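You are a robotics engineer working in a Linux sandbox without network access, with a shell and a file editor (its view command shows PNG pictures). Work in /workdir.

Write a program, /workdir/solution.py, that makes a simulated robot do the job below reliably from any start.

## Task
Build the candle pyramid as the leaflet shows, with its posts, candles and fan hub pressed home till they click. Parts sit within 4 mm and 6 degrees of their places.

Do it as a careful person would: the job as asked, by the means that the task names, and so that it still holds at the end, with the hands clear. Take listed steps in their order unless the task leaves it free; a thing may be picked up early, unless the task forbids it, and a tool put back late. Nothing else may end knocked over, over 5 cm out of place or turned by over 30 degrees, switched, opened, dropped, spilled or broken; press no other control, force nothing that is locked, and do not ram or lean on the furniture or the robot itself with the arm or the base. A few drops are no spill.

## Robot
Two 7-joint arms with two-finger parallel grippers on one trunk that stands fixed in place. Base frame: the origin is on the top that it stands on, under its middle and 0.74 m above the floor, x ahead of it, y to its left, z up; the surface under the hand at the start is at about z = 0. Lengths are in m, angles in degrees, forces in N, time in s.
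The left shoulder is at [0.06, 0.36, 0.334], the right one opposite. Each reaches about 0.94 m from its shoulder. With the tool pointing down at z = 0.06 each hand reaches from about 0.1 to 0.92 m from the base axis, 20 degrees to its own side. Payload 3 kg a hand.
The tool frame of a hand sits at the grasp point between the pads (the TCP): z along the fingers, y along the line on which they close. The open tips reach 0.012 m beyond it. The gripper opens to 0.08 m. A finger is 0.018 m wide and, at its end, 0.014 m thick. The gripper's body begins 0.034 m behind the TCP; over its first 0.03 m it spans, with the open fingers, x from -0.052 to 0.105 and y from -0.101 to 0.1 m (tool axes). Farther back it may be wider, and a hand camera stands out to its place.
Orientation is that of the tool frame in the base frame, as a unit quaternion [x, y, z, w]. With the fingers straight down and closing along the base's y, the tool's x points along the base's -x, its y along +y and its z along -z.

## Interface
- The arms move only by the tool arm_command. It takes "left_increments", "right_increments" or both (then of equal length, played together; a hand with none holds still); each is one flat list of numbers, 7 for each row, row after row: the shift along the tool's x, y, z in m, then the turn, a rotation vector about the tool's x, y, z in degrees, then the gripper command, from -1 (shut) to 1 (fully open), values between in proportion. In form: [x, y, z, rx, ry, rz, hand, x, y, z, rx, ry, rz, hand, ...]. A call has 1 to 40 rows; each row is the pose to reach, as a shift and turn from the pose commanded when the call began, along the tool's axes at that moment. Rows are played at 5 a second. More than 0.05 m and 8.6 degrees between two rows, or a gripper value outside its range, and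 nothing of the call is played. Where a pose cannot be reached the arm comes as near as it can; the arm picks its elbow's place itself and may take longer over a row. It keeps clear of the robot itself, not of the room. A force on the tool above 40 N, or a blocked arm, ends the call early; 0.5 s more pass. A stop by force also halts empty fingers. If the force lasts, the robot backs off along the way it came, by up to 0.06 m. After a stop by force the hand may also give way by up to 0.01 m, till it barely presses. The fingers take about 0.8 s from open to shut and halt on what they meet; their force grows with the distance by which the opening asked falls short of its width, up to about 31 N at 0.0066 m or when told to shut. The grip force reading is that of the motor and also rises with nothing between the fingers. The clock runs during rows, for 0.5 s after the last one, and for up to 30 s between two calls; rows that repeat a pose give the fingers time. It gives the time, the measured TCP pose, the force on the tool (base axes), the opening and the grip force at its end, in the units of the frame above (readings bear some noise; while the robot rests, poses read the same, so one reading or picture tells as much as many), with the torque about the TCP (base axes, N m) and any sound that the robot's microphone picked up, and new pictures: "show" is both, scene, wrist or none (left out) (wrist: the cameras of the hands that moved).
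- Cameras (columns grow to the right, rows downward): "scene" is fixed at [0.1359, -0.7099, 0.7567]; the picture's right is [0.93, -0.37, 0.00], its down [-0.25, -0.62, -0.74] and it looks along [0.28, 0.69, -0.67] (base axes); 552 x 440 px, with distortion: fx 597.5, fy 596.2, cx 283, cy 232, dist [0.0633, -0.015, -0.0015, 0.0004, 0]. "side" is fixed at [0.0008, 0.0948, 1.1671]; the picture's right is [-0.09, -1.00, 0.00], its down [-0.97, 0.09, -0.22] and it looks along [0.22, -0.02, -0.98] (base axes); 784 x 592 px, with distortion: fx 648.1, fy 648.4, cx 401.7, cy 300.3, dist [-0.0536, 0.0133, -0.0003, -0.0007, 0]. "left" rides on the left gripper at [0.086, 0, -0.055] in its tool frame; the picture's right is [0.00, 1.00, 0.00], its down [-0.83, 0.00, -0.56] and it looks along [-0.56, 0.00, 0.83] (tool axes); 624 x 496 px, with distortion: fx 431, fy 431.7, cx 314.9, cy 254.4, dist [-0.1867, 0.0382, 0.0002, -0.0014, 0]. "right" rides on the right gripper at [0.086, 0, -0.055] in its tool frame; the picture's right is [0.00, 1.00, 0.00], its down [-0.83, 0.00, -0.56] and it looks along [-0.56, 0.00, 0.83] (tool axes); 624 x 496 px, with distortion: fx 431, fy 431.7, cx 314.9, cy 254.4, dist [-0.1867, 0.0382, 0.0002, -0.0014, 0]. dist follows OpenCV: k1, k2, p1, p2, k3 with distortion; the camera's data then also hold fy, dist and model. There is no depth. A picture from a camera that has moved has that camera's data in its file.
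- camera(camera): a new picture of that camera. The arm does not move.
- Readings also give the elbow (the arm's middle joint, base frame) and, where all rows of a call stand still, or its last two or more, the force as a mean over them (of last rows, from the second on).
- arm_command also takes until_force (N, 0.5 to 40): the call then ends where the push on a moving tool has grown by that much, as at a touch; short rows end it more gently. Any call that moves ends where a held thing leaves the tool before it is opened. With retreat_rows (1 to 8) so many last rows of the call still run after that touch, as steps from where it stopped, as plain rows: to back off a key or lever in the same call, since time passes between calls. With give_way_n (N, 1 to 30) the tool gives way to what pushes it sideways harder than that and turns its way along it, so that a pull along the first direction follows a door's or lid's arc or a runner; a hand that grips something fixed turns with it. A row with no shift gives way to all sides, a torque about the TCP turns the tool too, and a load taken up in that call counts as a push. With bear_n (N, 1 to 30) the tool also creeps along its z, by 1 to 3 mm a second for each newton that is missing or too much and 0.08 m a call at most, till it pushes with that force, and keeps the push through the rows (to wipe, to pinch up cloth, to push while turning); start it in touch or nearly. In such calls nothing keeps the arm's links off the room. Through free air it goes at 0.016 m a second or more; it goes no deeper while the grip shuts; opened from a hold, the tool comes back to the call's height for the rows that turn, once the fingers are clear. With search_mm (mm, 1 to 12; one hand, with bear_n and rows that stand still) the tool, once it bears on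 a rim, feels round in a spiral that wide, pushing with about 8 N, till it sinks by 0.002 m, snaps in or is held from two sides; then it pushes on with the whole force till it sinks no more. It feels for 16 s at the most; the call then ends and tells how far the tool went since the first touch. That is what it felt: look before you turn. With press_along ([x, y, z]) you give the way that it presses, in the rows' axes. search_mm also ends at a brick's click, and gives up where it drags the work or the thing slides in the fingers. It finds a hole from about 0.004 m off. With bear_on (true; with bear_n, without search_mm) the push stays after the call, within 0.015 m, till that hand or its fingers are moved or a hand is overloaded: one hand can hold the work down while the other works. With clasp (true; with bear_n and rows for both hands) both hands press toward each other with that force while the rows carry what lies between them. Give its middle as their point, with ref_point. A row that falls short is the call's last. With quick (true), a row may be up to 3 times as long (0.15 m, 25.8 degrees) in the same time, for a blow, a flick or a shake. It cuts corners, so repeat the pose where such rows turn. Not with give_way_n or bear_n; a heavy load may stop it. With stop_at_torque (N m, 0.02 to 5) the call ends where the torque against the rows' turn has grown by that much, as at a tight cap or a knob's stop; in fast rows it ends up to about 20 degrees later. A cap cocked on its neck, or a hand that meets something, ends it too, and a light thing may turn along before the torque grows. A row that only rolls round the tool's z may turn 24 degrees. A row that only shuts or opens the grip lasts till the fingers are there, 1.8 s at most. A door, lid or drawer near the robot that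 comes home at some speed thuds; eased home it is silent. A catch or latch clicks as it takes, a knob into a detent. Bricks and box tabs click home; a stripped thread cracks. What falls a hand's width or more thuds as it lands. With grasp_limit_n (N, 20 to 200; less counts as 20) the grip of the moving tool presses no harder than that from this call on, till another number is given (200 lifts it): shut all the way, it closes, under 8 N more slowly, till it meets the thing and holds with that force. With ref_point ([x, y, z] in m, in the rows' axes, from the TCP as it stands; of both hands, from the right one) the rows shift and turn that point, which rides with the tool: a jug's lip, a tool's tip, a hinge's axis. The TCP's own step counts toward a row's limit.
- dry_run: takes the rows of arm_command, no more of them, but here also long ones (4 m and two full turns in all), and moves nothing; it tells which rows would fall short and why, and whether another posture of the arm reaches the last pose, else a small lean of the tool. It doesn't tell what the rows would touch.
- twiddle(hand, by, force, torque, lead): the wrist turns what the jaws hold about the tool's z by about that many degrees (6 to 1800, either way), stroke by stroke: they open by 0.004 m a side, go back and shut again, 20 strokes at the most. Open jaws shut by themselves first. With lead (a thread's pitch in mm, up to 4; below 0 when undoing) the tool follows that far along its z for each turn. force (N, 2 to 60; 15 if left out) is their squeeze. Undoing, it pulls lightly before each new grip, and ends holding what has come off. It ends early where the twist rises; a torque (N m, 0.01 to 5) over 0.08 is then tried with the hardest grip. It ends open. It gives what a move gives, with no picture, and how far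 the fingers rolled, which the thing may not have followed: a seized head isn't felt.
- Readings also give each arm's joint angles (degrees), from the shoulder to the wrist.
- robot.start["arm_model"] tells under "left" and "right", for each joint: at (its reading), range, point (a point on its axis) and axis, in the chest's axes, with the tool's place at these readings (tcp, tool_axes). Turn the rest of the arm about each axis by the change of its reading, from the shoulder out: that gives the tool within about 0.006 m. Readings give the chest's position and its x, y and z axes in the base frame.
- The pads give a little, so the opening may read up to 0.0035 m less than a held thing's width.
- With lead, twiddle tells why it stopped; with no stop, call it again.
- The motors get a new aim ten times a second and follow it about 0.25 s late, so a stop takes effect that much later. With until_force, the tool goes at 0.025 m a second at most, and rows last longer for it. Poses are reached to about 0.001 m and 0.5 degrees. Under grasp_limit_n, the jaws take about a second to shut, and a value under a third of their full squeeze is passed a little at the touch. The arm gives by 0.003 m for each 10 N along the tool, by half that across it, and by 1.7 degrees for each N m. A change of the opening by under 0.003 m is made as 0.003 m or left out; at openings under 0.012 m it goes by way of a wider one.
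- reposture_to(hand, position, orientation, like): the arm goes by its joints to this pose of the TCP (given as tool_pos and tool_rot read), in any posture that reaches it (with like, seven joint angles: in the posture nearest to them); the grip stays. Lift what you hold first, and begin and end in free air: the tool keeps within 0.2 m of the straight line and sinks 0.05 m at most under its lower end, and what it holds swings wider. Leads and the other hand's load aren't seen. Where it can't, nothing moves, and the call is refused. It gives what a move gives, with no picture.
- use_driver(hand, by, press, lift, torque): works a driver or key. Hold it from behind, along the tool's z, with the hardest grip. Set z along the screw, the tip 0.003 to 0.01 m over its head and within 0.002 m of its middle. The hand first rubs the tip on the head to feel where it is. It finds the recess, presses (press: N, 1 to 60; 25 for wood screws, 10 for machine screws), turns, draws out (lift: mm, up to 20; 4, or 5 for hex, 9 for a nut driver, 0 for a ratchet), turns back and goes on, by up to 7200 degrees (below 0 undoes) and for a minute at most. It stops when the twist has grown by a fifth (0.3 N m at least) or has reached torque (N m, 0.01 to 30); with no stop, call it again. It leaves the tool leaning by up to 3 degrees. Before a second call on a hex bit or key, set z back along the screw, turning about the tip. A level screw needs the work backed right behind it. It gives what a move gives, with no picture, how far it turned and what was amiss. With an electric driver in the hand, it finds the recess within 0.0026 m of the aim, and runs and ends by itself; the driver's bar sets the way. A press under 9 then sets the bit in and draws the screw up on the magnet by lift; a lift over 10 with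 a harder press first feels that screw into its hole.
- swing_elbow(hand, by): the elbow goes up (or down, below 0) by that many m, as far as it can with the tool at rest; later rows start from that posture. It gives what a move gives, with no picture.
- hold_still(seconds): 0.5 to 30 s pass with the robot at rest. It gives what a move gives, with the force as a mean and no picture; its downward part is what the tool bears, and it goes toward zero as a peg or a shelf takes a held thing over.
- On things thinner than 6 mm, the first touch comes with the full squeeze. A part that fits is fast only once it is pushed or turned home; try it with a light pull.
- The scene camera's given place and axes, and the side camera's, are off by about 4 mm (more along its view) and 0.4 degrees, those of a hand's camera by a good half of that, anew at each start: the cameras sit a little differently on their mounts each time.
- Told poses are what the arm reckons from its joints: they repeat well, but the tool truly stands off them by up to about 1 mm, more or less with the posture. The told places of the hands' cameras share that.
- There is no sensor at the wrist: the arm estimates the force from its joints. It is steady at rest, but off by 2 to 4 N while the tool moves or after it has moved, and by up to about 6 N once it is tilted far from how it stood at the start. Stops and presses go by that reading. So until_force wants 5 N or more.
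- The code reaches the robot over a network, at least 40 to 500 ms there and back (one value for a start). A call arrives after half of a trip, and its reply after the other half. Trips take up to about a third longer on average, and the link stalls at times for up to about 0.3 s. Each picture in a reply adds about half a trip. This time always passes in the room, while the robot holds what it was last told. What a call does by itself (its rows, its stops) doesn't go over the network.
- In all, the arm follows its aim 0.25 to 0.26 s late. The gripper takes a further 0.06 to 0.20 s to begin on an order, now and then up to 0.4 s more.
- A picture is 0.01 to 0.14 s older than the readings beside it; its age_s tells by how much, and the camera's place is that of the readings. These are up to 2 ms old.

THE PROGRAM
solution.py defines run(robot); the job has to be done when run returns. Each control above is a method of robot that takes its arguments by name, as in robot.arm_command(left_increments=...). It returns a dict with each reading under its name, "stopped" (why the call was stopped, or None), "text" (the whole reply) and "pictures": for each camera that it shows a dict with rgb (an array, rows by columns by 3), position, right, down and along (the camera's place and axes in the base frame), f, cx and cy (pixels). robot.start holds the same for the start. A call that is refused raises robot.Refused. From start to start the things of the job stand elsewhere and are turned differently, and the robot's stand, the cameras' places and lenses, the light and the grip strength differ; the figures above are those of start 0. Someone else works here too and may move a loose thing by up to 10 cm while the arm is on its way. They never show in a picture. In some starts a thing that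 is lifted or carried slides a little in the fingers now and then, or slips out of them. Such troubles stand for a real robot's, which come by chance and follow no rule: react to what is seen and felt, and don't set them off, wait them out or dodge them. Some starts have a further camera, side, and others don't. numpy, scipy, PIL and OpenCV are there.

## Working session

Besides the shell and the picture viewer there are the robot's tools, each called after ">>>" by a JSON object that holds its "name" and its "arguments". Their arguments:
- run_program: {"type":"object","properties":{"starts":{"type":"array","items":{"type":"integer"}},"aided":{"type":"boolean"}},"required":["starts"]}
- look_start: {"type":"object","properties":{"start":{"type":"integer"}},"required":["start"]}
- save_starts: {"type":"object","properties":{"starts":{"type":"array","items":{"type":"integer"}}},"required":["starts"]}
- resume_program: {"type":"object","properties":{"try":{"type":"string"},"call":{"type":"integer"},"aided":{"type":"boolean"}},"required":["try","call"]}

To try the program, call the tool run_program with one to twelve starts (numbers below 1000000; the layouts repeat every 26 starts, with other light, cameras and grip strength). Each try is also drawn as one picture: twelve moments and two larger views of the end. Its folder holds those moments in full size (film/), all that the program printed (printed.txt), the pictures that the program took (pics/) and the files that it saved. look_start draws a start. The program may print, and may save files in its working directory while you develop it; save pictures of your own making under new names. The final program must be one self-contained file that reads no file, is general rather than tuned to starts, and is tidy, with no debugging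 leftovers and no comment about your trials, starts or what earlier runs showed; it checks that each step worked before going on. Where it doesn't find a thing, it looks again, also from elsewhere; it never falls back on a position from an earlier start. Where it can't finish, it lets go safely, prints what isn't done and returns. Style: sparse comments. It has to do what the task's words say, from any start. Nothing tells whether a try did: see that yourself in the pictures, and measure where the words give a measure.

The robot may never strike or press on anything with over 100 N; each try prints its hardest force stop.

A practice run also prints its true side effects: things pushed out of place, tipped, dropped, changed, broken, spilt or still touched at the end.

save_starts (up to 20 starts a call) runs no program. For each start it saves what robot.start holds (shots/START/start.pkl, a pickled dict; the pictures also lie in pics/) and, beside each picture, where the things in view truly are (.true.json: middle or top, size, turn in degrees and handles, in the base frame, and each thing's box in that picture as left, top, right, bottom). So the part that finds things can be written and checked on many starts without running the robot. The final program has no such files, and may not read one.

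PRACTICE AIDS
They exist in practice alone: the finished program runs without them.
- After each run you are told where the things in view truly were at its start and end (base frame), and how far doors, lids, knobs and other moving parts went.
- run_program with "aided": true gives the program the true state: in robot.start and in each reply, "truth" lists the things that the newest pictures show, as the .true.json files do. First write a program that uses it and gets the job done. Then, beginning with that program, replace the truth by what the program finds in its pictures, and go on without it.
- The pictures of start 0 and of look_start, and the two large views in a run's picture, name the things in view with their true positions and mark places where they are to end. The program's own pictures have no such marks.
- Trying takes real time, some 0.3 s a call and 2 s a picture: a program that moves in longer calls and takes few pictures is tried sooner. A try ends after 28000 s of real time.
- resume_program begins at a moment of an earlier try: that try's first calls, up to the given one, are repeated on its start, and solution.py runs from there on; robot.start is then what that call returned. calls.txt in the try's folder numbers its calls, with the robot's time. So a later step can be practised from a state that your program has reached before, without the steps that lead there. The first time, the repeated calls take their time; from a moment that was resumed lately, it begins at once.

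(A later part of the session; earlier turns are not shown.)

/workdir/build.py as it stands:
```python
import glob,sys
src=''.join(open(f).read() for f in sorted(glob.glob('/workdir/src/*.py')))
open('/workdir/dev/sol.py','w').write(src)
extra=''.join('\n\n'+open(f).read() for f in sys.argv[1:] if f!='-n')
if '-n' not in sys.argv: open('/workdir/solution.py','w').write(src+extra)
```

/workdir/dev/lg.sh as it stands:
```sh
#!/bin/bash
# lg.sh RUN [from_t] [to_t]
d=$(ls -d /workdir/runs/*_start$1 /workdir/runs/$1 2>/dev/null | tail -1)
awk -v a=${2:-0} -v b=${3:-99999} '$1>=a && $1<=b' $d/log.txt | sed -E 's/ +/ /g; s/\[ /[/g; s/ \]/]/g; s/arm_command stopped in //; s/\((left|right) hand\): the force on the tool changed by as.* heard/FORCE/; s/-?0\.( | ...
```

```bash
cd /workdir; cat src/g_arm.py
```

```text
# ---------------------------------------------------------------- moving an arm

WIDE = 0.08
PARKED = np.radians([-50, -25, 0, 125, 0, 80, -20])
SWEEP = np.array([0.6, 0.6, 0.5, 0.5, 0.3, 0.3, 0.15])  # how far a radian of each joint moves the hand


def floats(values):
    return [float(value) for value in np.ravel(values)]


def shortest_way(nodes, clear):
    """The shortest chain of clear legs from the first posture to the second, by way of any of the others."""
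    lengths = norm((np.array(nodes)[:, None] - nodes) * SWEEP) + 0.15 * (1 - np.eye(len(nodes)))
    queue, reached = [(0.0, 0.0, [0])], set()
    while queue:
        _, length, way = heapq.heappop(queue)
        if way[-1] in reached or len(way) > 1 and not clear(nodes[way[-2]], nodes[way[-1]]):
            continue
        if way[-1] == 1:
            return [nodes[k] for k in way[1:]]
        reached.add(way[-1])
        for k, total in enumerate(length + lengths[way[-1]]):
            heapq.heappush(queue, (total + lengths[k, 1], total, [*way, k]))
    return None


class Arm:
    def __init__(self, room, hand):
        self.room, self.hand, self.side = room, hand, 1 if hand == "left" else -1
        self.chain, self.lens = Chain(room.reply, hand), Lens()
        self.aim, self.opening, self.trail = self.measured, WIDE, []
        self.load, self.hold, self.anchor, self.hold_seen = None, None, None, False
        self.errand, self.failures, self.clicked, self.base_views = None, 0, False, []

    @property
    def other(self):
        return self.room.arms[self is self.room.arms[0]]

    def reading(self, name):
        return np.array(self.room.reply[f"{self.hand}_{name}"], float)

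    @property
    def measured(self):
        return rigid(Rotation.from_quat(self.reading("tool_rot")).as_matrix(), self.reading("tool_pos"))

    @property
    def joints(self):
        return np.radians(self.reading("joint angles"))

    @property
    def width(self):
        return float(self.reading("gripper_width"))

    @property
    def fingers(self):
        return fingers_shape(round(self.width / MM))

    def body(self, joints):
        """The arm and its hand as balls: x, y, z and radius."""
        return np.c_[self.chain.balls(joints), self.chain.radii]

    def snap(self):
        shot = Shot(self.room.robot.camera(camera=self.hand)["pictures"][self.hand], self.lens)
        shot.blockers = [(self.fingers, shot.tool), (self.other.fingers, self.other.measured)]
        shot.balls = np.r_[self.body(self.joints)[self.chain.links <= 4], self.other.body(self.other.joints)]
        return shot

    def note(self, reply, pose):
        """Takes in the reply to a move; tells whether the move ran to its end."""
        self.room.reply, stopped = reply, reply["stopped"]
        self.clicked |= any(sound in str(reply.get("heard")) for sound in ("snap", "click"))
        self.aim = self.measured if stopped else pose
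        if thing := self.load:
            thing.pose = self.measured @ self.hold
            if "left the tool" in str(stopped):
                self.room.reply = self.room.robot.hold_still(seconds=1)
            if self.width < MM:
                self.load = None
                raise thing.missed("slipped out of the fingers")
        return not stopped

    def play(self, poses, **options):
        """Sends one row for each pose; tells whether all of them were played."""
        twists = np.array([to_twist(inv(self.aim) @ pose) for pose in poses])
        rows = np.c_[twists[:, :3], np.degrees(twists[:, 3:]), np.full(len(poses), 2 * self.opening / WIDE - 1)]
        return self.note(self.room.robot.arm_command(**{f"{self.hand}_increments": floats(rows)}, **options), poses[-1])

    def glide(self, *goals, speed=0.15, rest=0, **options):
        """Moves along straight lines through the goals; tells whether the tool got there."""
        poses = []
        for start, goal in zip((self.aim, *goals), goals):
            distance, angle = apart(start, goal)
            count = int(max(distance / speed * 5, angle / 7)) + 1
            poses += [start @ from_twist(to_twist(inv(start) @ goal) * k / count) for k in range(1, count + 1)]
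        poses += poses[-1:] * rest
        return all(self.play(poses[k:k + 40], **options) for k in range(0, len(poses), 40)) and self.arrived()

    def rise_to(self, height, speed=0.06):
        self.glide(shift(z=height - self.aim[2, 3]) @ self.aim, speed=speed)

    def arrived(self):
        distance, angle = apart(self.aim, self.measured)
        if distance < 0.012 and angle < 3:
            return True
        self.aim = self.measured
        return False

    def grip(self, opening):
        self.opening = opening
        self.play([self.aim])
        return self.width

    def gap(self, obstacles, joints):
        """The room left round arm, hand and load in each of the postures."""
        gaps = obstacles.link_gaps(joints)
        for k, pose in enumerate(self.chain.tool(joints)):
            gaps[k] = min(gaps[k], *obstacles.hand_gaps(pose, self.width))
            if self.load:
                gaps[k] = min(gaps[k], obstacles.load_gap(self.load.shape, pose @ self.hold))
        return gaps

    def route(self, goal):
        """Postures that lead to the goal, as far clear of everything as can be had; None if there are none."""
        obstacles, ends, rng = Obstacles(self), np.array([self.joints, goal]), np.random.default_rng(0)
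        end_gaps, end_poses = self.gap(obstacles, ends), self.chain.tool(ends)
        end_gaps = np.minimum(0.7 * end_gaps, end_gaps - MM)
        nodes = [*ends] + [np.r_[q[0], np.radians([-15, 0, 105, 0, 80]), q[6]] for q in (*ends, ends.mean(0))]
        for end, pose in zip(ends, end_poses):
            outward = shift(*0.1 * unit(pose[:2, 3] - self.chain.points[1, :2]), 0.05) @ pose
            away = [shift(z=lift) @ pose for lift in (0.04, 0.1, 0.2, 0.3)] + [pose @ shift(z=-0.07), outward]
            nodes += [node for step in away if (node := self.chain.nearest(step, end)) is not None]
        nodes += self.trail[-4:]

        def clear(a, b):
            path = np.linspace(a, b, 3 + int(np.abs(a - b) @ SWEEP / (0.008 + margin)))
            leads = norm(self.chain.tool(path)[:, None, :3, 3] - end_poses[:, :3, 3])
            wanted = np.minimum(end_gaps + 5 * margin * leads, margin).min(1)
            return all(self.gap(obstacles, path[k:k + 1])[0] > wanted[k] for k in rng.permutation(len(path)))

        for margin in (0.022, 0.012, 0.006):
            if route := shortest_way(nodes, clear):
                return route
            scattered = rng.choice(nodes, 120) + rng.normal(size=(120, 7)) * rng.uniform(0.05, 0.5, (120, 1))
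            scattered = scattered[np.isfinite(self.chain.strain(scattered))]
            nodes += list(scattered[self.gap(obstacles, scattered) > 0.02][:30])
        return None

    def reposture(self, pose, joints):
        reply = self.room.robot.reposture_to(hand=self.hand, position=floats(pose[:3, 3]), like=floats(np.degrees(joints)),
                                             orientation=floats(Rotation.from_matrix(pose[:3, :3]).as_quat()))
        return self.note(reply, pose) and self.arrived()

    def swing(self, pose, joints, splits=3):
        """Moves the joints straight to a posture, in legs short enough for the tool to stay near a straight line."""
        path = np.linspace(self.joints, joints, 9)
        way = self.chain.tool(path)
        places = way[:, :3, 3]
        astray, sag = norm(places - np.linspace(*places[::8], 9)).max(), places[::8, 2].min() - places[:, 2].min()
        if astray < 0.15 and sag < 0.03:
            with contextlib.suppress(self.room.robot.Refused):
                return self.reposture(pose, joints)
        if splits:
            return self.swing(way[4], path[4], splits - 1) and self.swing(pose, joints, splits - 1)
        return self.glide(way[4], pose)

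    def travel(self, pose, joints=None):
        """Takes the tool to a pose through free air, in the posture nearest to the given one."""
        goal = self.chain.nearest(pose, self.joints if joints is None else joints)
        route = goal is not None and self.route(goal)
        if not route:
            raise Setback(f"the {self.hand} arm found no way to {pose[:3, 3].round(2)}")
        for target, node in zip([*map(self.chain.tool, route[:-1]), pose], route):
            before = self.aim, self.joints
            self.trail.append(self.joints)
            if not self.swing(target, node):
                self.swing(*before)
                raise Setback(f"the {self.hand} arm was held up on its way to {pose[:3, 3].round(2)}")

    def park(self):
        if norm(self.chain.tool(PARKED)[:3, 3] - self.measured[:3, 3]) > 0.03:
            self.travel(self.chain.tool(PARKED), PARKED)

    def vantages(self, target, distance, slants=(0, 20, 35), unlike=(), rolled=False, thing=None):
        """Tool poses and postures from which the camera sees a point past the load, the handy ones first."""
        cameras = shift(*target) @ np.array([turn("ZYZ", (heading, 180 + slant, roll)) for slant in slants
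                                             for heading in range(0, 360, 45 if slant else 360)
                                             for roll in range(0, 360, 30)])
        cameras = cameras @ shift(z=-distance) @ turn("XY", (-5, 24 * bool(self.load)))
        poses, sights, obstacles = cameras @ inv(MOUNT), unit(cameras[:, :3, 3] - target), Obstacles(self)
        postures = self.chain.postures(poses, 10)
        costs = self.chain.strain(postures) + 0.15 * np.nan_to_num(norm(postures - self.joints))
        costs += 2 * (1 - sights[:, 2:])
        for shot in unlike:
            costs += 3 * np.exp(-(norm(sights - unit(shot.eye - target)) / 0.4) ** 2)[:, None]
            costs += rolled * 0.6 * (cameras[:, :3, 0] @ shot.pose[:3, 0])[:, None]
        others = [other for other in self.room.things if not (other.rides_on(thing) or other is self.load)]
        near, obscured = target + level(circle(0.025, 6), 0), []
        for k in np.argsort(costs.min(1))[:np.isfinite(costs.min(1)).sum()]:
            joints, eye = postures[k, costs[k].argmin()], cameras[k][:3, 3]
            hidden = shaded(np.r_[self.body(joints)[self.chain.links <= 4], obstacles.other], eye, near)
            for other in others:
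                hidden |= other.shape.hides(apply(inv(other.pose), eye), apply(inv(other.pose), near + 0.02 * sights[k]), 0)
            if hidden.mean() < 0.8 and self.gap(obstacles, joints[None])[0] > 0.024:
                if hidden.mean() < 0.4:
                    yield poses[k], joints
                else:
                    obscured.append((poses[k], joints))
        yield from obscured

    def look_at(self, target, distance, **options):
        for pose, joints in itertools.islice(self.vantages(np.array(target), distance, **options), 4):
            with contextlib.suppress(Setback):
                self.travel(pose, joints)
                return self.snap()
        return None
```

```bash
cd /workdir; for s in 237 241 243; do echo == $s; awk '{$1="";$2="";$3=""; print}' runs/035_start$s/calls.txt | sort | uniq -c; cat runs/035_start$s/printed.txt; done; ls runs/035_start243/pics | head; ls runs/035_start243/film; cat dev/hooks.py
```

```text
== 237
    246    arm_command
    159    camera
    181    reposture_to
Setback: the base is not where it was.
Setback: the base is not where it was.
Setback: the vane slid in the fingers.
Setback: the vane did not go in.
The pyramid is built.
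== 241
    221    arm_command
    145    camera
    179    reposture_to
Setback: the hub is not where it was.
The pyramid is built.
== 243
    174    arm_command
    118    camera
    109    reposture_to
The pyramid is built.
000_left.json
000_left.png
000_right.json
000_right.png
000_scene.json
000_scene.png
000_side.json
000_side.png
006_left.json
006_left.png
00_0s.png
01_25s.png
02_94s.png
03_127s.png
04_168s.png
05_211s.png
06_295s.png
07_369s.png
08_464s.png
09_578s.png
10_750s.png
11_904s.png
# ---- development hooks
import pickle, time, sys, traceback
np.set_printoptions(precision=1, suppress=True, linewidth=200)
_LOG = open('log.txt', 'w'); _ROOM = [None]; _N = [0]; _FITS = []
def tw(p): t = to_twist(p); return np.r_[t[:3] * 1000, np.degrees(t[3:])]
def ps(p): return f"{p[:3,3]*1000} {Rotation.from_matrix(p[:3,:3]).as_euler('ZYX',degrees=True)}"
def log(*a):
    print('%6.1f c%d' % (_ROOM[0].reply['t'] if _ROOM[0] else 0, _CALLS[0]), *a, file=_LOG, flush=True)
_CALLS = [0]; _SEEN = set()
class _Spy:
    def __init__(s, r): s._r = r; s.start = r.start; s.Refused = r.Refused
    def __getattr__(s, n):
        f = getattr(s._r, n)
        def g(**k):
            try: out = f(**k)
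            except s.Refused as e:
                _CALLS[0] += 1; log('REFUSED', n, str(e)[:150], np.array(k.get('like', []))); raise
            _CALLS[0] += 1
            if out.get('stopped') or out.get('heard'):
                h = k.get('hand') or ('left' if 'left_increments' in k else 'right')
                log('   !', n, str(out.get('stopped'))[:70], 'heard', out.get('heard'), 'F', out.get(h + '_force'), 'z', out.get(h + '_tool_pos', [0] * 3)[2])
            for w in ('leant', 'hardest'):
                if w in out.get('text', '') and out['text'][out['text'].index(w):][:90] not in _SEEN: _SEEN.add(out['text'][out['text'].index(w):][:90]); log('   TEXT', out['text'][max(0, out['text'].index(w) - 40):][:160].replace('\n', ' '))
            s.last = out
            return out
        return g
_room_init = Room.__init__
def _ri(self, robot):
    _room_init(self, _Spy(robot)); _ROOM[0] = self
Room.__init__ = _ri
def _pic(shot):
    return dict(hand=shot.hand, rgb=shot.rgb, position=shot.told[:3, 3], right=shot.told[:3, 0], down=shot.told[:3, 1], along=shot.told[:3, 2], f=shot.focal[0], fy=shot.focal[1], cx=shot.centre[0], cy=shot.centre[1], dist=shot.dist, balls=shot.balls, width=shot.width, offset=shot.lens.offset, table=shot.lens.table, truth=shot.truth, joints=shot.joints)
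_snap = Arm.snap
def _sn(self):
    shot = _snap(self); shot.n = _N[0]; _N[0] += 1; shot.hand = self.hand; shot.joints = self.joints; shot.width = float(self.reading('gripper_width')); shot.truth = self.room.robot.last.get('truth')
    d = _pic(shot); d['rgb'] = cv2.imencode('.png', shot.rgb, [cv2.IMWRITE_PNG_COMPRESSION, 1])[1]
    pickle.dump(d, open('s%03d.pkl' % shot.n, 'wb'))
    log('snap', shot.n, self.hand[0], 'res', tw(inv(self.aim) @ shot.tool), 'q', np.degrees(self.joints).round().astype(int))
    return shot
Arm.snap = _sn
_fit = fit; _PEND = []
def _name(sh): return next((k for k, v in SHAPES.items() if v is sh), None) or getattr(sh, 'parts', None)
def fit(shape, pose, shots, spread, frame=None, reaches=(24, 8), blockers=()):
    r = _fit(shape, pose, shots, spread, frame, reaches, blockers)
    _PEND.append((shape, pose, shots, spread, frame, reaches, blockers, r)); del _PEND[:-80]
    return r
_NAMES = {'pyramid base': 'base', 'tree turntable': 'turntable', 'three-armed bridge': 'bridge', 'fan hub': 'hub', 'turned post': 'post', 'candle': 'candle', 'fan vane': 'vane'}
def _record(who, thing, before, extra=''):
    if not _PEND: return
    shape, pose, shots, spread, frame, reaches, blockers, r = next((p for p in _PEND if p[-1].pose is thing.pose), None) or max(_PEND, key=lambda p: p[-1].quality)
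    _FITS.append(dict(shape=_name(shape), pose=pose, shots=[s.n for s in shots], spread=spread, frame=frame, reaches=reaches, blockers=[(_name(a), b) for a, b in blockers], out=r.pose, q=r.quality, who=who, kind=thing.kind, before=before, all=[(p[-1].quality, p[-1].pose) for p in _PEND]))
    pickle.dump(_FITS, open('fits.pkl', 'wb'))
    log('  f%d' % (len(_FITS) - 1), who, thing.kind, [s.n for s in shots], 'q%.2f' % r.quality, '' if r.pose is thing.pose else 'REJECTED', 'd', tw(inv(before) @ r.pose), '->', extra or ps(r.pose))
_refit = refit
def refit(room, thing, *a, **k):
    _PEND.clear(); before = thing.pose; r = _refit(room, thing, *a, **k); _record(sys._getframe(1).f_code.co_name, thing, before); return r
_check_hold = check_hold
def check_hold(arm, shot):
    _PEND.clear(); thing = arm.load; before = thing.pose; r = _check_hold(arm, shot)
    pad = apply(arm.hold, np.array(PARTS[thing.kind].pad.point) * MM) * 1000; z = -arm.hold[:3, 2]
    _record('hold', thing, before, 'pad %s pitch %.1f roll %.1f w %.1f' % (pad, np.degrees(np.arctan2(z[0], z[2])), np.degrees(np.arcsin(z[1])), shot.width * 1000)); return r
def _trace(name, tell):
    f = globals()[name]
    def g(*a, **k):
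        log(name, tell(*a, **k)); return f(*a, **k)
    globals()[name] = g
_trace('take', lambda thing, c: 'TAKE %s %s cost %.1f grasp %s open %.0f to %s' % (thing.kind, c.arm.hand, c.cost, ps(c.grasp.offered), c.grasp.opening * 1000, c.place and c.place.seat and c.place.seat.kind))
_trace('put', lambda arm, c: 'PUT %s cost %.1f %s' % (arm.load.kind, c.cost, ps(c.place.pose)))
_ho = offset_from; _LAST = [None]
def offset_from(arm, place):
    if _LAST[0] != _CALLS[0]: log('     off', tw(inv(place.pose) @ arm.measured @ arm.hold), 'F', arm.reading('force'), 'w %.1f' % (arm.reading('gripper_width') * 1000))
    _LAST[0] = _CALLS[0]; return _ho(arm, place)
def _si(self, *a):
    Exception.__init__(self, *a); log('SETBACK', *a)
Setback.__init__ = _si
_run = run
def run(robot):
    t = time.process_time()
    try: _run(robot)
    finally: log('END cpu %.0f' % (time.process_time() - t), _mem(), [t.kind[0] for t in _ROOM[0].things if t.done])
_join = Shape.join
def _jo(self, other, pose):
    self.parts = getattr(self, 'parts', []) + [(next(k for k, v in SHAPES.items() if v is other), pose)]
    return _join(self, other, pose)
Shape.join = _jo
_cal = calibrate
def calibrate(lens, *a):
    r = _cal(lens, *a); log('calibrate q%.2f' % r.quality, np.round(np.array(r.per_shot) * 100), ps(r.pose), 'lens', np.round(tw(lens.offset), 2).tolist()); return r
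_survey = survey
def survey(room):
    _survey(room)
    log('MEM', _mem()); log('survey missing', missing(room), [t.kind for t in room.things if t.lost])
    pickle.dump((room.fence, room.bare), open('fence.pkl', 'wb'))
    pickle.dump([(t.kind, t.pose, t.seat and t.seat.kind) for t in room.things], open('room.pkl', 'wb'))
_adv = advance
def advance(room, kind):
    st = dict(things=[(t.kind, t.pose, room.things.index(t.seat) if t.seat else None, t.done, t.lost, list(t.tried)) for t in room.things],
              arms=[(a.lens.offset, a.lens.table, a.aim, a.opening, room.things.index(a.load) if a.load else None, a.hold) for a in room.arms], reply={k: v for k, v in room.reply.items() if k != 'pictures'})
    _STATES[_CALLS[0]] = st; pickle.dump(_STATES, open('states.pkl', 'wb'))
    if _CALLS[0] > 1300 or time.time() - _T0 > 3900: globals()['PATIENCE'] = 0; log('CAP')
    return _adv(room, kind)
_STATES = {}; _T0 = time.time()
_trace('find_again', lambda room, t: 'FIND %s %s' % (t.kind, ps(t.pose)))
def _mem():
    import resource
```

View /workdir/runs/035_start243/film.png

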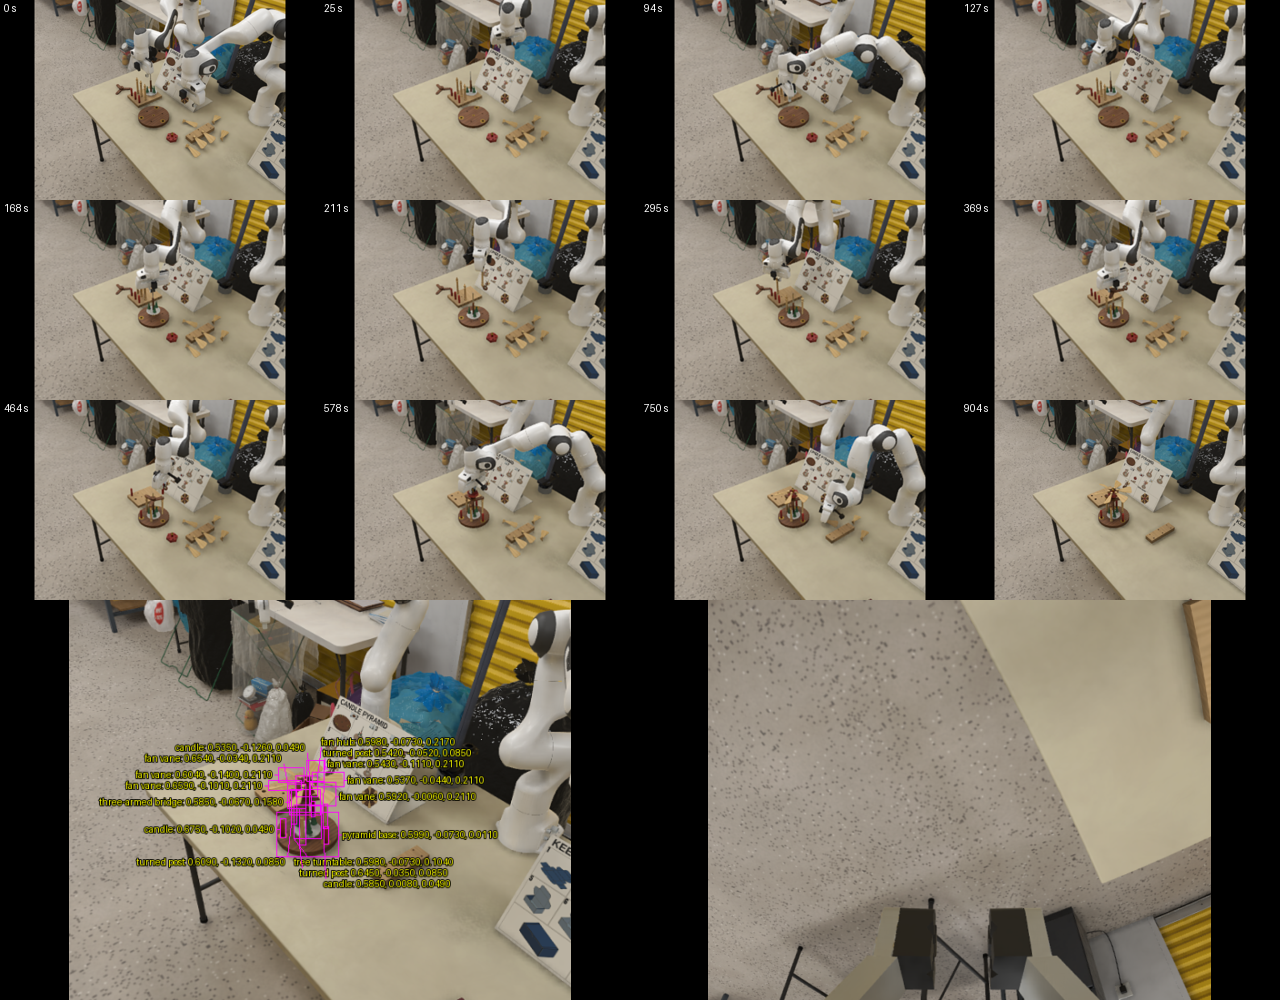

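```bash
cd /workdir; cp solution.py dev/solution_035.py; grep -h "   ! " runs/02[6-9]_*/log.txt | sed -E 's/.*   ! //; s/ heard.*//' | cut -c1-100 | sed -E 's/[0-9]+/N/g' | sort | uniq -c | sort -rn | head; grep -h "snap'\|click" runs/029_*/log.txt | sed -E 's/.*heard//' | head -40; python build.py dev/hooks.py
```

```text
    220 arm_command stopped in row N (right hand): the force on the tool changed by as muc
    107 arm_command stopped in row N (right hand): the force on the tool changed by as mu
     70 arm_command stopped in row N (left hand): the force on the tool changed by as much
     57 arm_command stopped in row N (left hand): the force on the tool changed by as muc
      5 reposture_to stopped (left hand): the held thing left the tool; the commanded pose 
      5 arm_command stopped in row N (right hand): the held thing left the tool; the comma
      4 arm_command stopped in row N (left hand): the held thing left the tool; the comman
      3 arm_command stopped in row N (right hand): the force on the tool passed its limit 
      2 reposture_to stopped (right hand): the held thing left the tool; the commanded pose
      2 arm_command stopped in row N (left hand): the force on the tool passed its limit a
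```

>>> {"name": "run_program", "arguments": {"starts": [243,241,237]}}

```text
start 243: the program ran to its end; ended at 914 s after 423 calls; force stops 0; side effects: none; picture: runs/036_start243/film.png
truly, at the start (base frame, m): pyramid base middle [0.599, -0.073, 0.011], turned -170.0 degrees; tree turntable middle [0.465, -0.287, 0.104], turned 108.0 degrees; three-armed bridge middle [0.586, -0.472, 0.011], turned 57.0 degrees; fan vane middle [0.599, 0.299, 0.008], turned 94.0 degrees; fan vane middle [0.295, 0.193, 0.008], turned -160.0 degrees; fan vane middle [0.453, 0.118, 0.008], turned 123.0 degrees; fan vane middle [0.535, 0.287, 0.03], turned 90.0 degrees; fan vane middle [0.465, 0.287, 0.03], turned 90.0 degrees; fan vane middle [0.363, 0.323, 0.008], turned -155.0 degrees; turned post middle [0.543, -0.34, 0.085], turned 88.0 degrees; turned post middle [0.545, -0.29, 0.085], turned 88.0 degrees; turned post middle [0.547, -0.24, 0.085], turned 88.0 degrees; candle middle [0.593, -0.342, 0.049], turned 88.0 degrees; candle middle [0.595, -0.292, 0.049], turned 88.0 degrees; candle middle [0.597, -0.242, 0.049], turned 88.0 degrees; fan hub middle [0.623, 0.148, 0.027], turned 64.0 degrees
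truly, at the end (base frame, m): pyramid base middle [0.598, -0.074, 0.011], turned -170.0 degrees; tree turntable middle [0.598, -0.073, 0.104], turned 64.0 degrees; three-armed bridge middle [0.585, -0.068, 0.158], turned 70.0 degrees; fan vane middle [0.594, -0.006, 0.211], turned 93.0 degrees; fan vane middle [0.542, -0.111, 0.211], turned -147.0 degrees; fan vane middle [0.538, -0.043, 0.211], turned 153.0 degrees; fan vane middle [0.658, -0.104, 0.211], turned -27.0 degrees; fan vane middle [0.654, -0.036, 0.211], turned 33.0 degrees; fan vane middle [0.602, -0.14, 0.211], turned -87.0 degrees; turned post middle [0.644, -0.035, 0.085], turned 129.0 degrees; turned post middle [0.542, -0.053, 0.085], turned 160.0 degrees; turned post middle [0.608, -0.133, 0.085], turned 39.0 degrees; candle middle [0.535, -0.126, 0.049], turned 144.0 degrees; candle middle [0.584, 0.007, 0.049], turned -35.0 degrees; candle middle [0.675, -0.102, 0.049], turned -169.0 degrees; fan hub middle [0.598, -0.073, 0.217], turned -27.0 degrees
The pyramid is built.

start 241: the program ran to its end; ended at 1421 s after 551 calls; force stops 0; side effects: none; picture: runs/036_start241/film.png
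truly, at the start (base frame, m): pyramid base middle [0.349, -0.008, 0.011], turned -86.0 degrees; tree turntable middle [0.337, 0.206, 0.104], turned -68.0 degrees; three-armed bridge middle [0.348, 0.424, 0.011], turned -81.0 degrees; fan vane middle [0.178, -0.051, 0.008], turned 102.0 degrees; fan vane middle [0.521, -0.37, 0.008], turned 77.0 degrees; fan vane middle [0.528, -0.179, 0.008], turned -3.0 degrees; fan vane middle [0.305, -0.365, 0.008], turned -19.0 degrees; fan vane middle [0.385, -0.337, 0.03], turned -90.0 degrees; fan vane middle [0.395, -0.191, 0.008], turned -119.0 degrees; turned post middle [0.255, 0.253, 0.085], turned -88.0 degrees; turned post middle [0.257, 0.203, 0.085], turned -88.0 degrees; turned post middle [0.259, 0.153, 0.085], turned -88.0 degrees; candle middle [0.205, 0.251, 0.049], turned -88.0 degrees; candle middle [0.207, 0.201, 0.049], turned -88.0 degrees; candle middle [0.209, 0.151, 0.049], turned -88.0 degrees; fan hub middle [0.202, -0.218, 0.027], turned -39.0 degrees
truly, at the end (base frame, m): pyramid base middle [0.337, -0.026, 0.011], turned -99.0 degrees; tree turntable middle [0.337, -0.026, 0.104], turned 1.0 degrees; three-armed bridge middle [0.352, -0.029, 0.158], turned -99.0 degrees; fan vane middle [0.335, 0.042, 0.211], turned 92.0 degrees; fan vane middle [0.278, 0.006, 0.211], turned 152.0 degrees; fan vane middle [0.28, -0.061, 0.211], turned -148.0 degrees; fan vane middle [0.339, -0.093, 0.211], turned -88.0 degrees; fan vane middle [0.396, -0.058, 0.211], turned -28.0 degrees; fan vane middle [0.394, 0.01, 0.211], turned 32.0 degrees; turned post middle [0.396, -0.035, 0.085], turned 84.0 degrees; turned post middle [0.299, -0.073, 0.085], turned -158.0 degrees; turned post middle [0.315,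 0.03, 0.085], turned -38.0 degrees; candle middle [0.388, 0.038, 0.049], turned 2.0 degrees; candle middle [0.367, -0.102, 0.049], turned -68.0 degrees; candle middle [0.256, -0.013, 0.049], turned 156.0 degrees; fan hub middle [0.337, -0.026, 0.217], turned -148.0 degrees
Setback: the vane did not go in.
Setback: the vane slid in the fingers.
Setback: the vane slid in the fingers.
Setback: the base is not where it was.
The pyramid is built.

start 237: the program ran to its end; ended at 1459 s after 597 calls; force stops 0; side effects: none; picture: runs/036_start237/film.png
truly, at the start (base frame, m): pyramid base middle [0.401, 0.013, 0.011], turned -97.0 degrees; tree turntable middle [0.212, 0.268, 0.1], turned 86.0 degrees; three-armed bridge middle [0.425, 0.48, 0.011], turned -111.0 degrees; fan vane middle [0.309, -0.2, 0.008], turned -158.0 degrees; fan vane middle [0.542, -0.191, 0.008], turned -115.0 degrees; fan vane middle [0.188, -0.181, 0.008], turned 117.0 degrees; fan vane middle [0.339, -0.361, 0.008], turned 59.0 degrees; fan vane middle [0.236, -0.335, 0.008], turned -112.0 degrees; fan vane middle [0.487, -0.331, 0.008], turned -155.0 degrees; turned post middle [0.389, 0.307, 0.085], turned -95.0 degrees; turned post middle [0.385, 0.257, 0.085], turned -95.0 degrees; turned post middle [0.381, 0.207, 0.085], turned -95.0 degrees; candle middle [0.34, 0.311, 0.049], turned -95.0 degrees; candle middle [0.335, 0.262, 0.049], turned -95.0 degrees; candle middle [0.331, 0.212, 0.049], turned -95.0 degrees; fan hub middle [0.152, 0.038, 0.027], turned 145.0 degrees
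truly, at the end (base frame, m): pyramid base middle [0.402, 0.013, 0.011], turned -97.0 degrees; tree turntable middle [0.401, 0.013, 0.104], turned 124.0 degrees; three-armed bridge middle [0.393, 0.001, 0.158], turned 143.0 degrees; fan vane middle [0.431, 0.073, 0.211], turned 63.0 degrees; fan vane middle [0.371, -0.047, 0.211], turned -117.0 degrees; fan vane middle [0.364, 0.069, 0.211], turned 123.0 degrees; fan vane middle [0.334, 0.009, 0.211], turned -177.0 degrees; fan vane middle [0.468, 0.017, 0.211], turned 3.0 degrees; fan vane middle [0.438, -0.043, 0.211], turned -57.0 degrees; turned post middle [0.461, 0.005, 0.085], turned 110.0 degrees; turned post middle [0.365, -0.035, 0.085], turned -157.0 degrees; turned post middle [0.378, 0.068, 0.085], turned -97.0 degrees; candle middle [0.451, 0.078, 0.049], turned 8.0 degrees; candle middle [0.433, -0.063, 0.049], turned -37.0 degrees; candle middle [0.32, 0.023, 0.049], turned 172.0 degrees; fan hub middle [0.401, 0.013, 0.217], turned 3.0 degrees
Setback: there is no room to lay the vane down.
Setback: there is no room to lay the vane down.
Setback: there is no room to lay the vane down.
Setback: there is no room to lay the vane down.
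Setback: there is no room to lay the vane down.
Setback: there is no room to lay the vane down.
Setback: the vane was laid down, since it could not be fitted as it was held.
Setback: the bridge slid in the fingers.
Setback: the bridge slipped out of the fingers.
Setback: the vane did not go in.
The pyramid is built.
```

```bash
cd /workdir; grep -B4 -A2 "passed its limit" runs/02[6-9]_*/log.txt | sed -E 's/ +/ /g; s/runs\///; s/\/log.txt//' | cut -c1-210; echo; grep -n "SETBACK" runs/036_*/log.txt | cut -c1-150
```

```text
027_start166-1481.0 c726 f200 inspect vane [180, 181] q0.65 d [ 1.8 -0.2 -2.9 -12.4 -0.5 0. ] -> [ 429.8 -420.3 10.7] [ 0.3 10.3 -30.4]
027_start166-1481.0 c726 take TAKE vane right cost 1.7 grasp [ 7.2 -2.7 16.5] [ 0. 0. -157.2] open 29 to hub
027_start166-1486.7 c729 snap 182 r res [ 1. -0.5 -0. -0. 0.1 -0.2] q [ -18 9 12 150 -21 32 -169]
027_start166-1486.7 c729 f201 check_there vane [182] q0.72 d [-0.2 0.4 -0.3 0.2 0.1 0.1] -> [ 429.6 -420.1 10.3] [ 0.3 10.4 -30.2]
027_start166:1493.5 c734 ! arm_command stopped in row 1 (right hand): the force on the tool passed its limit heard None F [2.8, -0.8, 3.9] z 0.0274
027_start166:1493.5 c734 TEXT 001, 0.0001, 1.0]] stops so far: 1, the hardest at 40 N stopped in row 1 (right hand): the force on the tool passed its limit at 40 N (the readings are from aft
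027_start166-1494.4 c735 TEXT , [0.0, 0.0, 1.0]] stops so far: 1, the hardest at 40 N
027_start166-1501.4 c740 snap 183 r res [ 0.4 -0.4 3.1 0.1 -0. -0.2] q [ -18 10 10 152 -22 29 -169]
--
027_start166-1622.6 c816 f241 inspect vane [205, 206] q0.67 d [ 0.3 0.3 -1.1 -0. -0.6 -0.2] -> [ 516.2 -413.9 10.2] [172.2 10.4 -29.2]
027_start166-1622.6 c816 take TAKE vane right cost 2.1 grasp [ 7.2 -2.6 16.5] [180. 0. 158.1] open 28 to hub
027_start166-1629.2 c819 snap 207 r res [ 0.7 -0.6 0.2 0. -0.1 -0. ] q [ -49 15 36 154 -6 4 -182]
027_start166-1629.2 c819 f242 check_there vane [207] q0.63 d [ 1.1 -0.5 -0.9 -0.1 -0.1 -0.2] -> [ 515.4 -412.9 9.4] [172.1 10.2 -29.2]
027_start166:1633.0 c821 ! arm_command stopped in row 1 (right hand): the force on the tool passed its limit heard None F [-2.1, -2.0, 4.5] z 0.0266
027_start166-1642.6 c829 ! arm_command stopped in row 5 (right hand): the held thing left the tool; the comma heard None F [1.3, -1.9, -1.3] z 0.0716
027_start166-1642.6 c829 TEXT , [0.0, 0.0, 1.0]] stops so far: 2, the hardest at 40 N stopped in row 5 (right hand): the held thing left the tool; the commanded pose is now the measured one
--
027_start169- 605.9 c236 f72 inspect hub [64, 65] q0.70 d [-0.3 0.2 -0.3 0.2 -0.2 0.1] -> [ 184.7 -240.3 -0.6] [ 5.5 -0.2 0.1]
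027_start169- 605.9 c236 take TAKE hub left cost 1.8 grasp [ 0.7 0.4 31.4] [ 30. 15. 180.] open 26 to turntable
027_start169- 621.1 c244 snap 66 l res [ 1. 0.7 0. -0. 0.1 0.1] q [ 39 36 36 118 -12 28 -66]
027_start169- 621.1 c244 f73 check_there hub [66] q0.77 d [-0.8 0.4 -0.6 -0.2 0.2 -0.1] -> [ 183.9 -240. -1.2] [ 5.4 0. -0. ]
027_start169: 624.9 c246 ! arm_command stopped in row 1 (left hand): the force on the tool passed its limit a heard None F [1.5, 0.3, 2.4] z 0.0322
027_start169: 624.9 c246 TEXT , [0.0, 0.0, 1.0]] stops so far: 1, the hardest at 40 N stopped in row 1 (left hand): the force on the tool passed its limit at 40 N (the readings are from afte
027_start169- 625.7 c247 TEXT , [0.0, 0.0, 1.0]] stops so far: 1, the hardest at 40 N
027_start169- 631.6 c252 snap 67 l res [-0.9 -0.6 0.1 -0.1 0.1 0. ] q [ 41 38 35 117 -14 27 -64]
--
028_start183- 634.2 c241 f69 check_seat base [63] q0.57 d [-0.5 0.1 0.1 -0. -0.1 0. ] -> [397.3 53.8 0.1] [29.3 -0. 0.2]
028_start183- 634.2 c242 ! arm_command stopped in row 12 (left hand): the force on the tool changed by as muc heard None F [1.8, -1.5, -1.2] z 0.0721
028_start183- 639.4 c242 off [ 0.4 -0.1 1.5 0.1 -0.1 -0. ] F [ 1.8 -1.5 -1.2] w 12.9
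028_start183- 639.4 c243 ! arm_command stopped in row 5 (left hand): the force on the tool changed by as much heard snap F [-0.1, 0.3, -3.0] z 0.0709
028_start183: 640.9 c244 ! arm_command stopped in row 1 (left hand): the force on the tool passed its limit a heard None F [-0.8, 1.9, -0.3] z 0.0708
028_start183: 640.9 c244 TEXT , [0.0, 0.0, 1.0]] stops so far: 1, the hardest at 40 N stopped in row 1 (left hand): the force on the tool passed its limit at 40 N (the readings are from afte
028_start183- 641.6 c245 TEXT , [0.0, 0.0, 1.0]] stops so far: 1, the hardest at 40 N
028_start183- 643.8 c246 snap 64 l res [ 0.7 -0.1 -0.2 -0.1 -0. -0. ] q [ 1 -7 53 160 -146 21 -191]
--
028_start199- 803.4 c302 f86 inspect hub [84, 85] q0.66 d [-0.1 -1.7 0.4 0.1 -0.1 -0.5] -> [124.6 4.7 0.4] [31.1 -0.1 0.1]
028_start199- 803.4 c302 take TAKE hub right cost 2.7 grasp [ 0.8 -0. 31.4] [ -0. 15. 180.] open 26 to turntable
028_start199- 821.6 c310 snap 86 r res [ 0.6 -0.9 -0.2 0. -0.2 -0.1] q [ 18 12 54 152 0 32 -139]
028_start199- 821.6 c310 f87 check_there hub [86] q0.76 d [-0.4 2.1 -1.7 -0.1 0.1 0.1] -> [123.2 6.3 -1.3] [31.2 0. 0. ]
028_start199: 821.6 c311 ! arm_command stopped in row 13 (right hand): the force on the tool passed its limit heard None F [-2.4, -0.4, 1.2] z 0.0319
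028_start199: 821.6 c311 TEXT , [0.0, 0.0, 1.0]] stops so far: 1, the hardest at 40 N stopped in row 13 (right hand): the force on the tool passed its limit at 40 N (the readings are from af
028_start199- 825.8 c312 TEXT , [0.0, 0.0, 1.0]] stops so far: 1, the hardest at 40 N
028_start199- 830.9 c315 snap 87 r res [ 0.2 -0.8 -0.3 -0.1 -0.1 0.1] q [ 18 13 56 154 -1 30 -136]
--
028_start206- 723.6 c248 f78 inspect hub [67, 68] q0.71 d [-0.3 -0.1 -0. -0. 0. -0.2] -> [181.1 60.2 -0.3] [28.2 0. -0. ]
028_start206- 723.6 c248 take TAKE hub right cost 0.7 grasp [-0. -0. 31.5] [-120. 0. -180.] open 26 to turntable
028_start206- 741.9 c256 snap 69 r res [-0.3 -1.2 0.2 0.1 0. 0.2] q [ 27 15 42 148 -27 23 5]
028_start206- 741.9 c256 f79 check_there hub [69] q0.68 d [ 1.2 0.5 -1. 0.2 -0.1 0. ] -> [181.9 61.2 -1.3] [28.2 -0. 0.2]
028_start206: 746.6 c258 ! arm_command stopped in row 1 (right hand): the force on the tool passed its limit heard None F [-1.6, -0.5, 0.4] z 0.0305
028_start206: 746.6 c258 TEXT , [0.0, 0.0, 1.0]] stops so far: 1, the hardest at 40 N stopped in row 1 (right hand): the force on the tool passed its limit at 40 N (the readings are from aft
028_start206- 747.9 c259 TEXT , [0.0, 0.0, 1.0]] stops so far: 1, the hardest at 40 N
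028_start206- 751.1 c261 snap 70 r res [-0.4 -1.3 0.4 -0.1 0. -0. ] q [ 29 17 39 148 -30 22 7]

runs/036_start237/log.txt:36: 184.2 c66 SETBACK there is no room to lay the vane down
runs/036_start237/log.txt:37: 184.2 c66 SETBACK there is no room to lay the vane down
runs/036_start237/log.txt:38: 184.2 c66 SETBACK there is no room to lay the vane down
runs/036_start237/log.txt:39: 184.2 c66 SETBACK there is no room to lay the vane down
runs/036_start237/log.txt:40: 184.2 c66 SETBACK there is no room to lay the vane down
runs/036_start237/log.txt:41: 184.2 c66 SETBACK there is no room to lay the vane down
runs/036_start237/log.txt:45: 198.6 c72 SETBACK the vane was laid down, since it could not be fitted as it was held
runs/036_start237/log.txt:133: 454.2 c175 SETBACK the bridge slid in the fingers
runs/036_start237/log.txt:147: 500.4 c196 SETBACK the bridge slipped out of the fingers
runs/036_start237/log.txt:426:1228.6 c502 SETBACK the vane did not go in
runs/036_start241/log.txt:304: 921.0 c356 SETBACK the vane did not go in
runs/036_start241/log.txt:388:1147.5 c440 SETBACK the vane slid in the fingers
runs/036_start241/log.txt:392:1153.5 c443 SETBACK the vane slid in the fingers
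runs/036_start241/log.txt:428:1255.7 c481 SETBACK the base is not where it was
```

```bash
cd /workdir; bash dev/lg.sh 036_start237 130 215; echo; bash dev/lg.sh 036_start241 1100 1275
```

```text
 130.9 c54 snap 21 r res [0.1 0.1 0.6 0.1 -0.1 0] q [44 23 14 132 -5 80 42]
 130.9 c54 f0 inspect vane [20, 21] q0.66 d [-0.2 0.1 -0.6 0 -0.4 -0.3] -> [210.2 -219. 10.5] [117.5 9.7 -32.2]
 130.9 c54 take TAKE vane left cost 2.2 grasp [42.7 -1.6 14.3] [169.6 -3.7 145.] open 41 to None
 175.5 c61 snap 22 l res [-0.4 -1. 0.1 -0.1 0.1 0] q [36 32 37 129 -44 23 -146]
 175.5 c61 f1 check_there vane [22] q0.59 d [1.4 -0.5 -0.9 1. 0 0] -> [210.4 -217.4 9.7] [117.6 9.7 -31.2]
 179.5 c63 ! row 1 (left hand): the held thing left the tool; the comman heard None F [0.4, -2.4, 3.0] z 0.0154
 184.2 c66 snap 23 l res [-0.9 0.5 0.2 -0.1 0 0] q [36 34 36 128 -45 23 -146]
 184.2 c66 f2 hold vane [23] q0.12 REJECTED d [15.8 17.2 -22.4 -2.7 -25.8 -20.2] -> pad [35.1 -5.5 -0.7] pitch -4.5 roll -35.0 w 30.6
 184.2 c66 SETBACK there is no room to lay the vane down
 184.2 c66 SETBACK there is no room to lay the vane down
 184.2 c66 SETBACK there is no room to lay the vane down
 184.2 c66 SETBACK there is no room to lay the vane down
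 184.2 c66 SETBACK there is no room to lay the vane down
 184.2 c66 SETBACK there is no room to lay the vane down
 184.2 c66 put PUT vane cost 1.5 [211.4 -216.9 11.7] [117.6 9.7 -31.3]
 188.3 c68 snap 24 l res [-0.5 -0.7 -0.2 0 0 0] q [34 33 38 128 -43 24 -147]
 188.3 c68 f3 hold vane [24] q0.13 REJECTED d [16.5 17.1 -23.5 -3.7 -27.2 -21.1] -> pad [35.1 -5.5 -0.7] pitch -4.5 roll -35.0 w 30.6
 198.6 c72 SETBACK the vane was laid down, since it could not be fitted as it was held
 209.7 c74 snap 25 l res [0.5 0.6 0.3 0 0.2 -0.1] q [23 -28 17 151 -5 89 -58]
 212.7 c76 snap 26 l res [0.3 0.2 0.5 -0.1 0 0] q [37 -37 23 157 -1 91 12]
 212.7 c76 f4 inspect turntable [25, 26] q0.68 d [-0.4 0.2 -1.2 0.4 0.5 0] -> [211.5 268.8 -0.3] [86.2 0.1 0.2]
 212.7 c76 take TAKE turntable left cost 3.9 grasp [-1.1 -1.8 185.1] [60 -45. 180] open 18 to base

1105.3 c423 snap 115 r res [-0.9 -0.2 0.7 0.3 0.2 0.1] q [34 -19 50 170 23 23 62]
1105.3 c423 f175 inspect vane [114, 115] q0.65 d [1.2 0.6 -2. 2.3 -0.2 -1.2] -> [190.7 -93.1 10.9] [102.6 10.6 -29.4]
1105.3 c423 take TAKE vane left cost 3.6 grasp [6.4 -1.1 16.8] [-2.4 -14.8 -170.9] open 26 to hub
1127.8 c431 snap 116 l res [-0.4 -0.1 0.1 -0.1 0 0.1] q [26 31 54 134 -61 54 54]
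1127.8 c431 f176 check_there vane [116] q0.68 d [-0.2 1. 0.6 0.5 0.5 -0.1] -> [189.6 -93.6 10.9] [102.2 11. -29.]
1136.8 c436 snap 117 l res [0.3 -0.1 0.4 -0.1 -0.1 0.1] q [25 30 52 135 -62 51 53]
1136.8 c436 f177 hold vane [117] q0.70 d [2.7 0.7 1.3 -0.3 -1.7 0.2] -> pad [2.6 -0.3 2.2] pitch -13.2 roll 0.4 w 11.7
1136.8 c436 put PUT vane cost 2.1 [336.5 9.4 207.4] [128.8 -0.1 0.1]
1147.5 c440 snap 118 l res [-0.3 -0.5 0 0 0 -0.1] q [43 -8 9 131 2 70 -1]
1147.5 c440 f178 hold vane [118] q0.41 d [4.6 1. -11.9 1.3 18.5 -0.3] -> pad [7.6 -0.5 18.5] pitch -31.7 roll -0.8 w 10.7
1147.5 c440 SETBACK the vane slid in the fingers
1147.5 c440 put PUT vane cost 0.1 [473.6 381.4 15.4] [180 10.8 -18.]
1153.5 c443 snap 119 l res [1. 0.1 0.7 0.3 0 0.1] q [10 14 -7 137 -16 53 23]
1153.5 c443 f179 hold vane [119] q0.76 d [-4.5 -0.1 1.2 0.4 25.5 1.1] -> pad [6.5 -0.4 21.] pitch -57.3 roll -0.7 w 10.7
1153.5 c443 SETBACK the vane slid in the fingers
1153.5 c443 put PUT vane cost 0.1 [389.6 465.4 15.4] [180 10.8 -18.]
1157.5 c445 snap 120 l res [-0.2 -0.3 0.6 0.2 0 0.1] q [-10 20 2 132 -18 75 15]
1157.5 c445 f180 hold vane [120] q0.73 d [0.2 0.5 0 0.2 0.1 -0.1] -> pad [6.7 -0.4 21.] pitch -57.4 roll -0.8 w 10.7
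1185.0 c454 snap 121 r res [-1.1 -0.4 -0.3 0.1 0 -0.1] q [-8 16 -5 138 11 74 -9]
1187.8 c456 snap 122 r res [-0.7 -0.1 -0.6 0.1 0.3 0.1] q [21 30 -5 124 -10 87 11]
1187.8 c456 f181 inspect vane [121, 122] q0.62 d [-0.2 0.8 -1. -2.8 0.2 0.3] -> [263.3 -353.1 10.8] [-18.9 10.4 -29.8]
1187.8 c456 take TAKE vane left cost 4.3 grasp [6.4 -2.1 16.6] [175.3 14.3 161.5] open 28 to hub
1205.6 c463 snap 123 l res [0.8 0.6 -0.3 0.3 0 0] q [47 51 30 92 -34 35 75]
1205.6 c463 f182 check_there vane [123] q0.60 d [0.1 -1.1 -0.7 0 -0.1 0.1] -> [263. -354.3 10.8] [-18.8 10.4 -29.9]
1215.9 c468 snap 124 l res [0.4 0.1 0.4 0 0.3 0.1] q [49 54 29 87 -33 36 74]
1215.9 c468 f183 hold vane [124] q0.57 d [-0.7 0 -1.8 -0.6 -0.1 -0.8] -> pad [0.8 0 4.1] pitch 14.9 roll -0.5 w 11.4
1215.9 c468 put PUT vane cost 0.7 [365.3 -26.4 207.3] [-51.2 0.1 -0.1]
1221.4 c470 snap 125 l res [0.1 -0.3 0.1 0.2 0 0.1] q [38 -12 14 142 4 35 -2]
1221.4 c470 f184 hold vane [125] q0.61 d [-0.7 -0.2 -0.1 1. 2.3 0.7] -> pad [0.9 0 4.6] pitch 17.3 roll 0.7 w 11.7
1221.4 c470 f185 <genexpr> hub [125] q0.08 REJECTED d [-0.1 1.1 0.4 0 0 -1.] -> [350 -9.2 189.8] [127.8 0 0.1]
1221.4 c470 f186 <genexpr> hub [125] q0.48 d [0.6 1.2 1. -0.5 -0.4 100.2] -> [349.5 -8.8 190.4] [-131.1 0 -0.6]
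1221.4 c470 f187 check_seat hub [125] q0.73 d [0 0.1 0 0.4 -0.2 0.1] -> [349.6 -8.8 190.4] [-131. -0.2 -0.1]
1234.3 c473 snap 126 l res [0.6 0.4 0 -0.2 0 0.2] q [17 -7 36 139 -17 51 113]
1234.3 c473 f188 hold vane [126] q0.63 d [0.3 0.4 -0.4 0 -0.1 0.1] -> pad [0.3 0.1 4.8] pitch 17.2 roll 0.6 w 11.4
1234.3 c473 f189 <genexpr> hub [126] q0.28 d [-0.4 0.1 0 0.2 0 -1.3] -> [349.9 -8.6 190.4] [-132.3 -0.2 0.1]
1234.3 c473 f190 check_seat hub [126] q0.63 d [0 -0.1 0 -0.2 -0.1 1.3] -> [349.8 -8.5 190.5] [-131. -0.3 -0.1]
1234.3 c474 ! row 6 FORCE None F [1.0, -0.4, 5.9] z 0.2384
1237.8 c474 off [0 -0.5 11.4 -0.1 0.2 0.1] F [1. -0.4 5.9] w 11.4
1240.1 c477 snap 127 l res [0.7 1.2 0.7 -0.3 -0.1 0] q [17 -7 36 139 -16 51 113]
1240.1 c477 f191 hold vane [127] q0.61 d [-0.6 0.1 -0.1 -0.2 0 0] -> pad [0.4 0.1 4.8] pitch 17.2 roll 0.4 w 11.4
1240.1 c477 f192 <genexpr> hub [127] q0.26 REJECTED d [0.1 0.2 -0.3 0.1 -0.4 0.4] -> [349.9 -8.7 190.2] [-130.6 -0.7 0]
1240.1 c477 f193 <genexpr> hub [127] q0.28 d [-0.1 0.2 0.1 0.4 0 179.2] -> [350 -8.6 190.5] [48.2 0 0.1]
1240.1 c477 f194 check_seat hub [127] q0.64 d [-0.1 0 -0.1 0 0.3 0.8] -> [349.9 -8.6 190.4] [49. 0.2 0.1]
1240.1 c478 ! row 14 FORCE None F [2.8, 3.1, 2.2] z 0.2476
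1250.5 c478 off [-28.2 -4.9 20.5 0.3 -0.2 105.7] F [2.8 3.1 2.2] w 11.4
1255.7 c481 snap 128 l res [-1.4 0.8 -0.8 -0.4 -0.3 -0.3] q [55 -6 -4 140 24 45 -97]
1255.7 c481 f195 hold vane [128] q0.64 d [0.2 0 0 0.1 -0.1 0] -> pad [0.3 0.1 4.8] pitch 17.2 roll 0.5 w 11.4
1255.7 c481 f196 <genexpr> hub [128] q0.04 REJECTED d [1.2 0.7 -1.5 -0.1 -0.2 4.5] -> [350.2 -7.3 188.9] [53.4 0.1 0]
1255.7 c481 f197 <genexpr> hub [128] q0.06 REJECTED d [0.6 2.6 -0.8 0 -0.3 -58.1] -> [348.3 -6.5 189.6] [-9.1 -0.1 0]
1255.7 c481 f198 check_seat hub [128] q0.03 REJECTED d [-0.8 0.8 -0.7 -0.1 -0.2 -0.1] -> [348.7 -8.7 189.7] [48.9 0 0]
1255.7 c481 SETBACK the base is not where it was
1263.4 c482 find_again FIND base [349.4 -9.3 0.8] [34.5 0 0.1]
1273.9 c487 snap 129 r res [0 -1.4 -0.1 -0.1 -0.1 0] q [38 -13 11 142 -4 58 -39]
```

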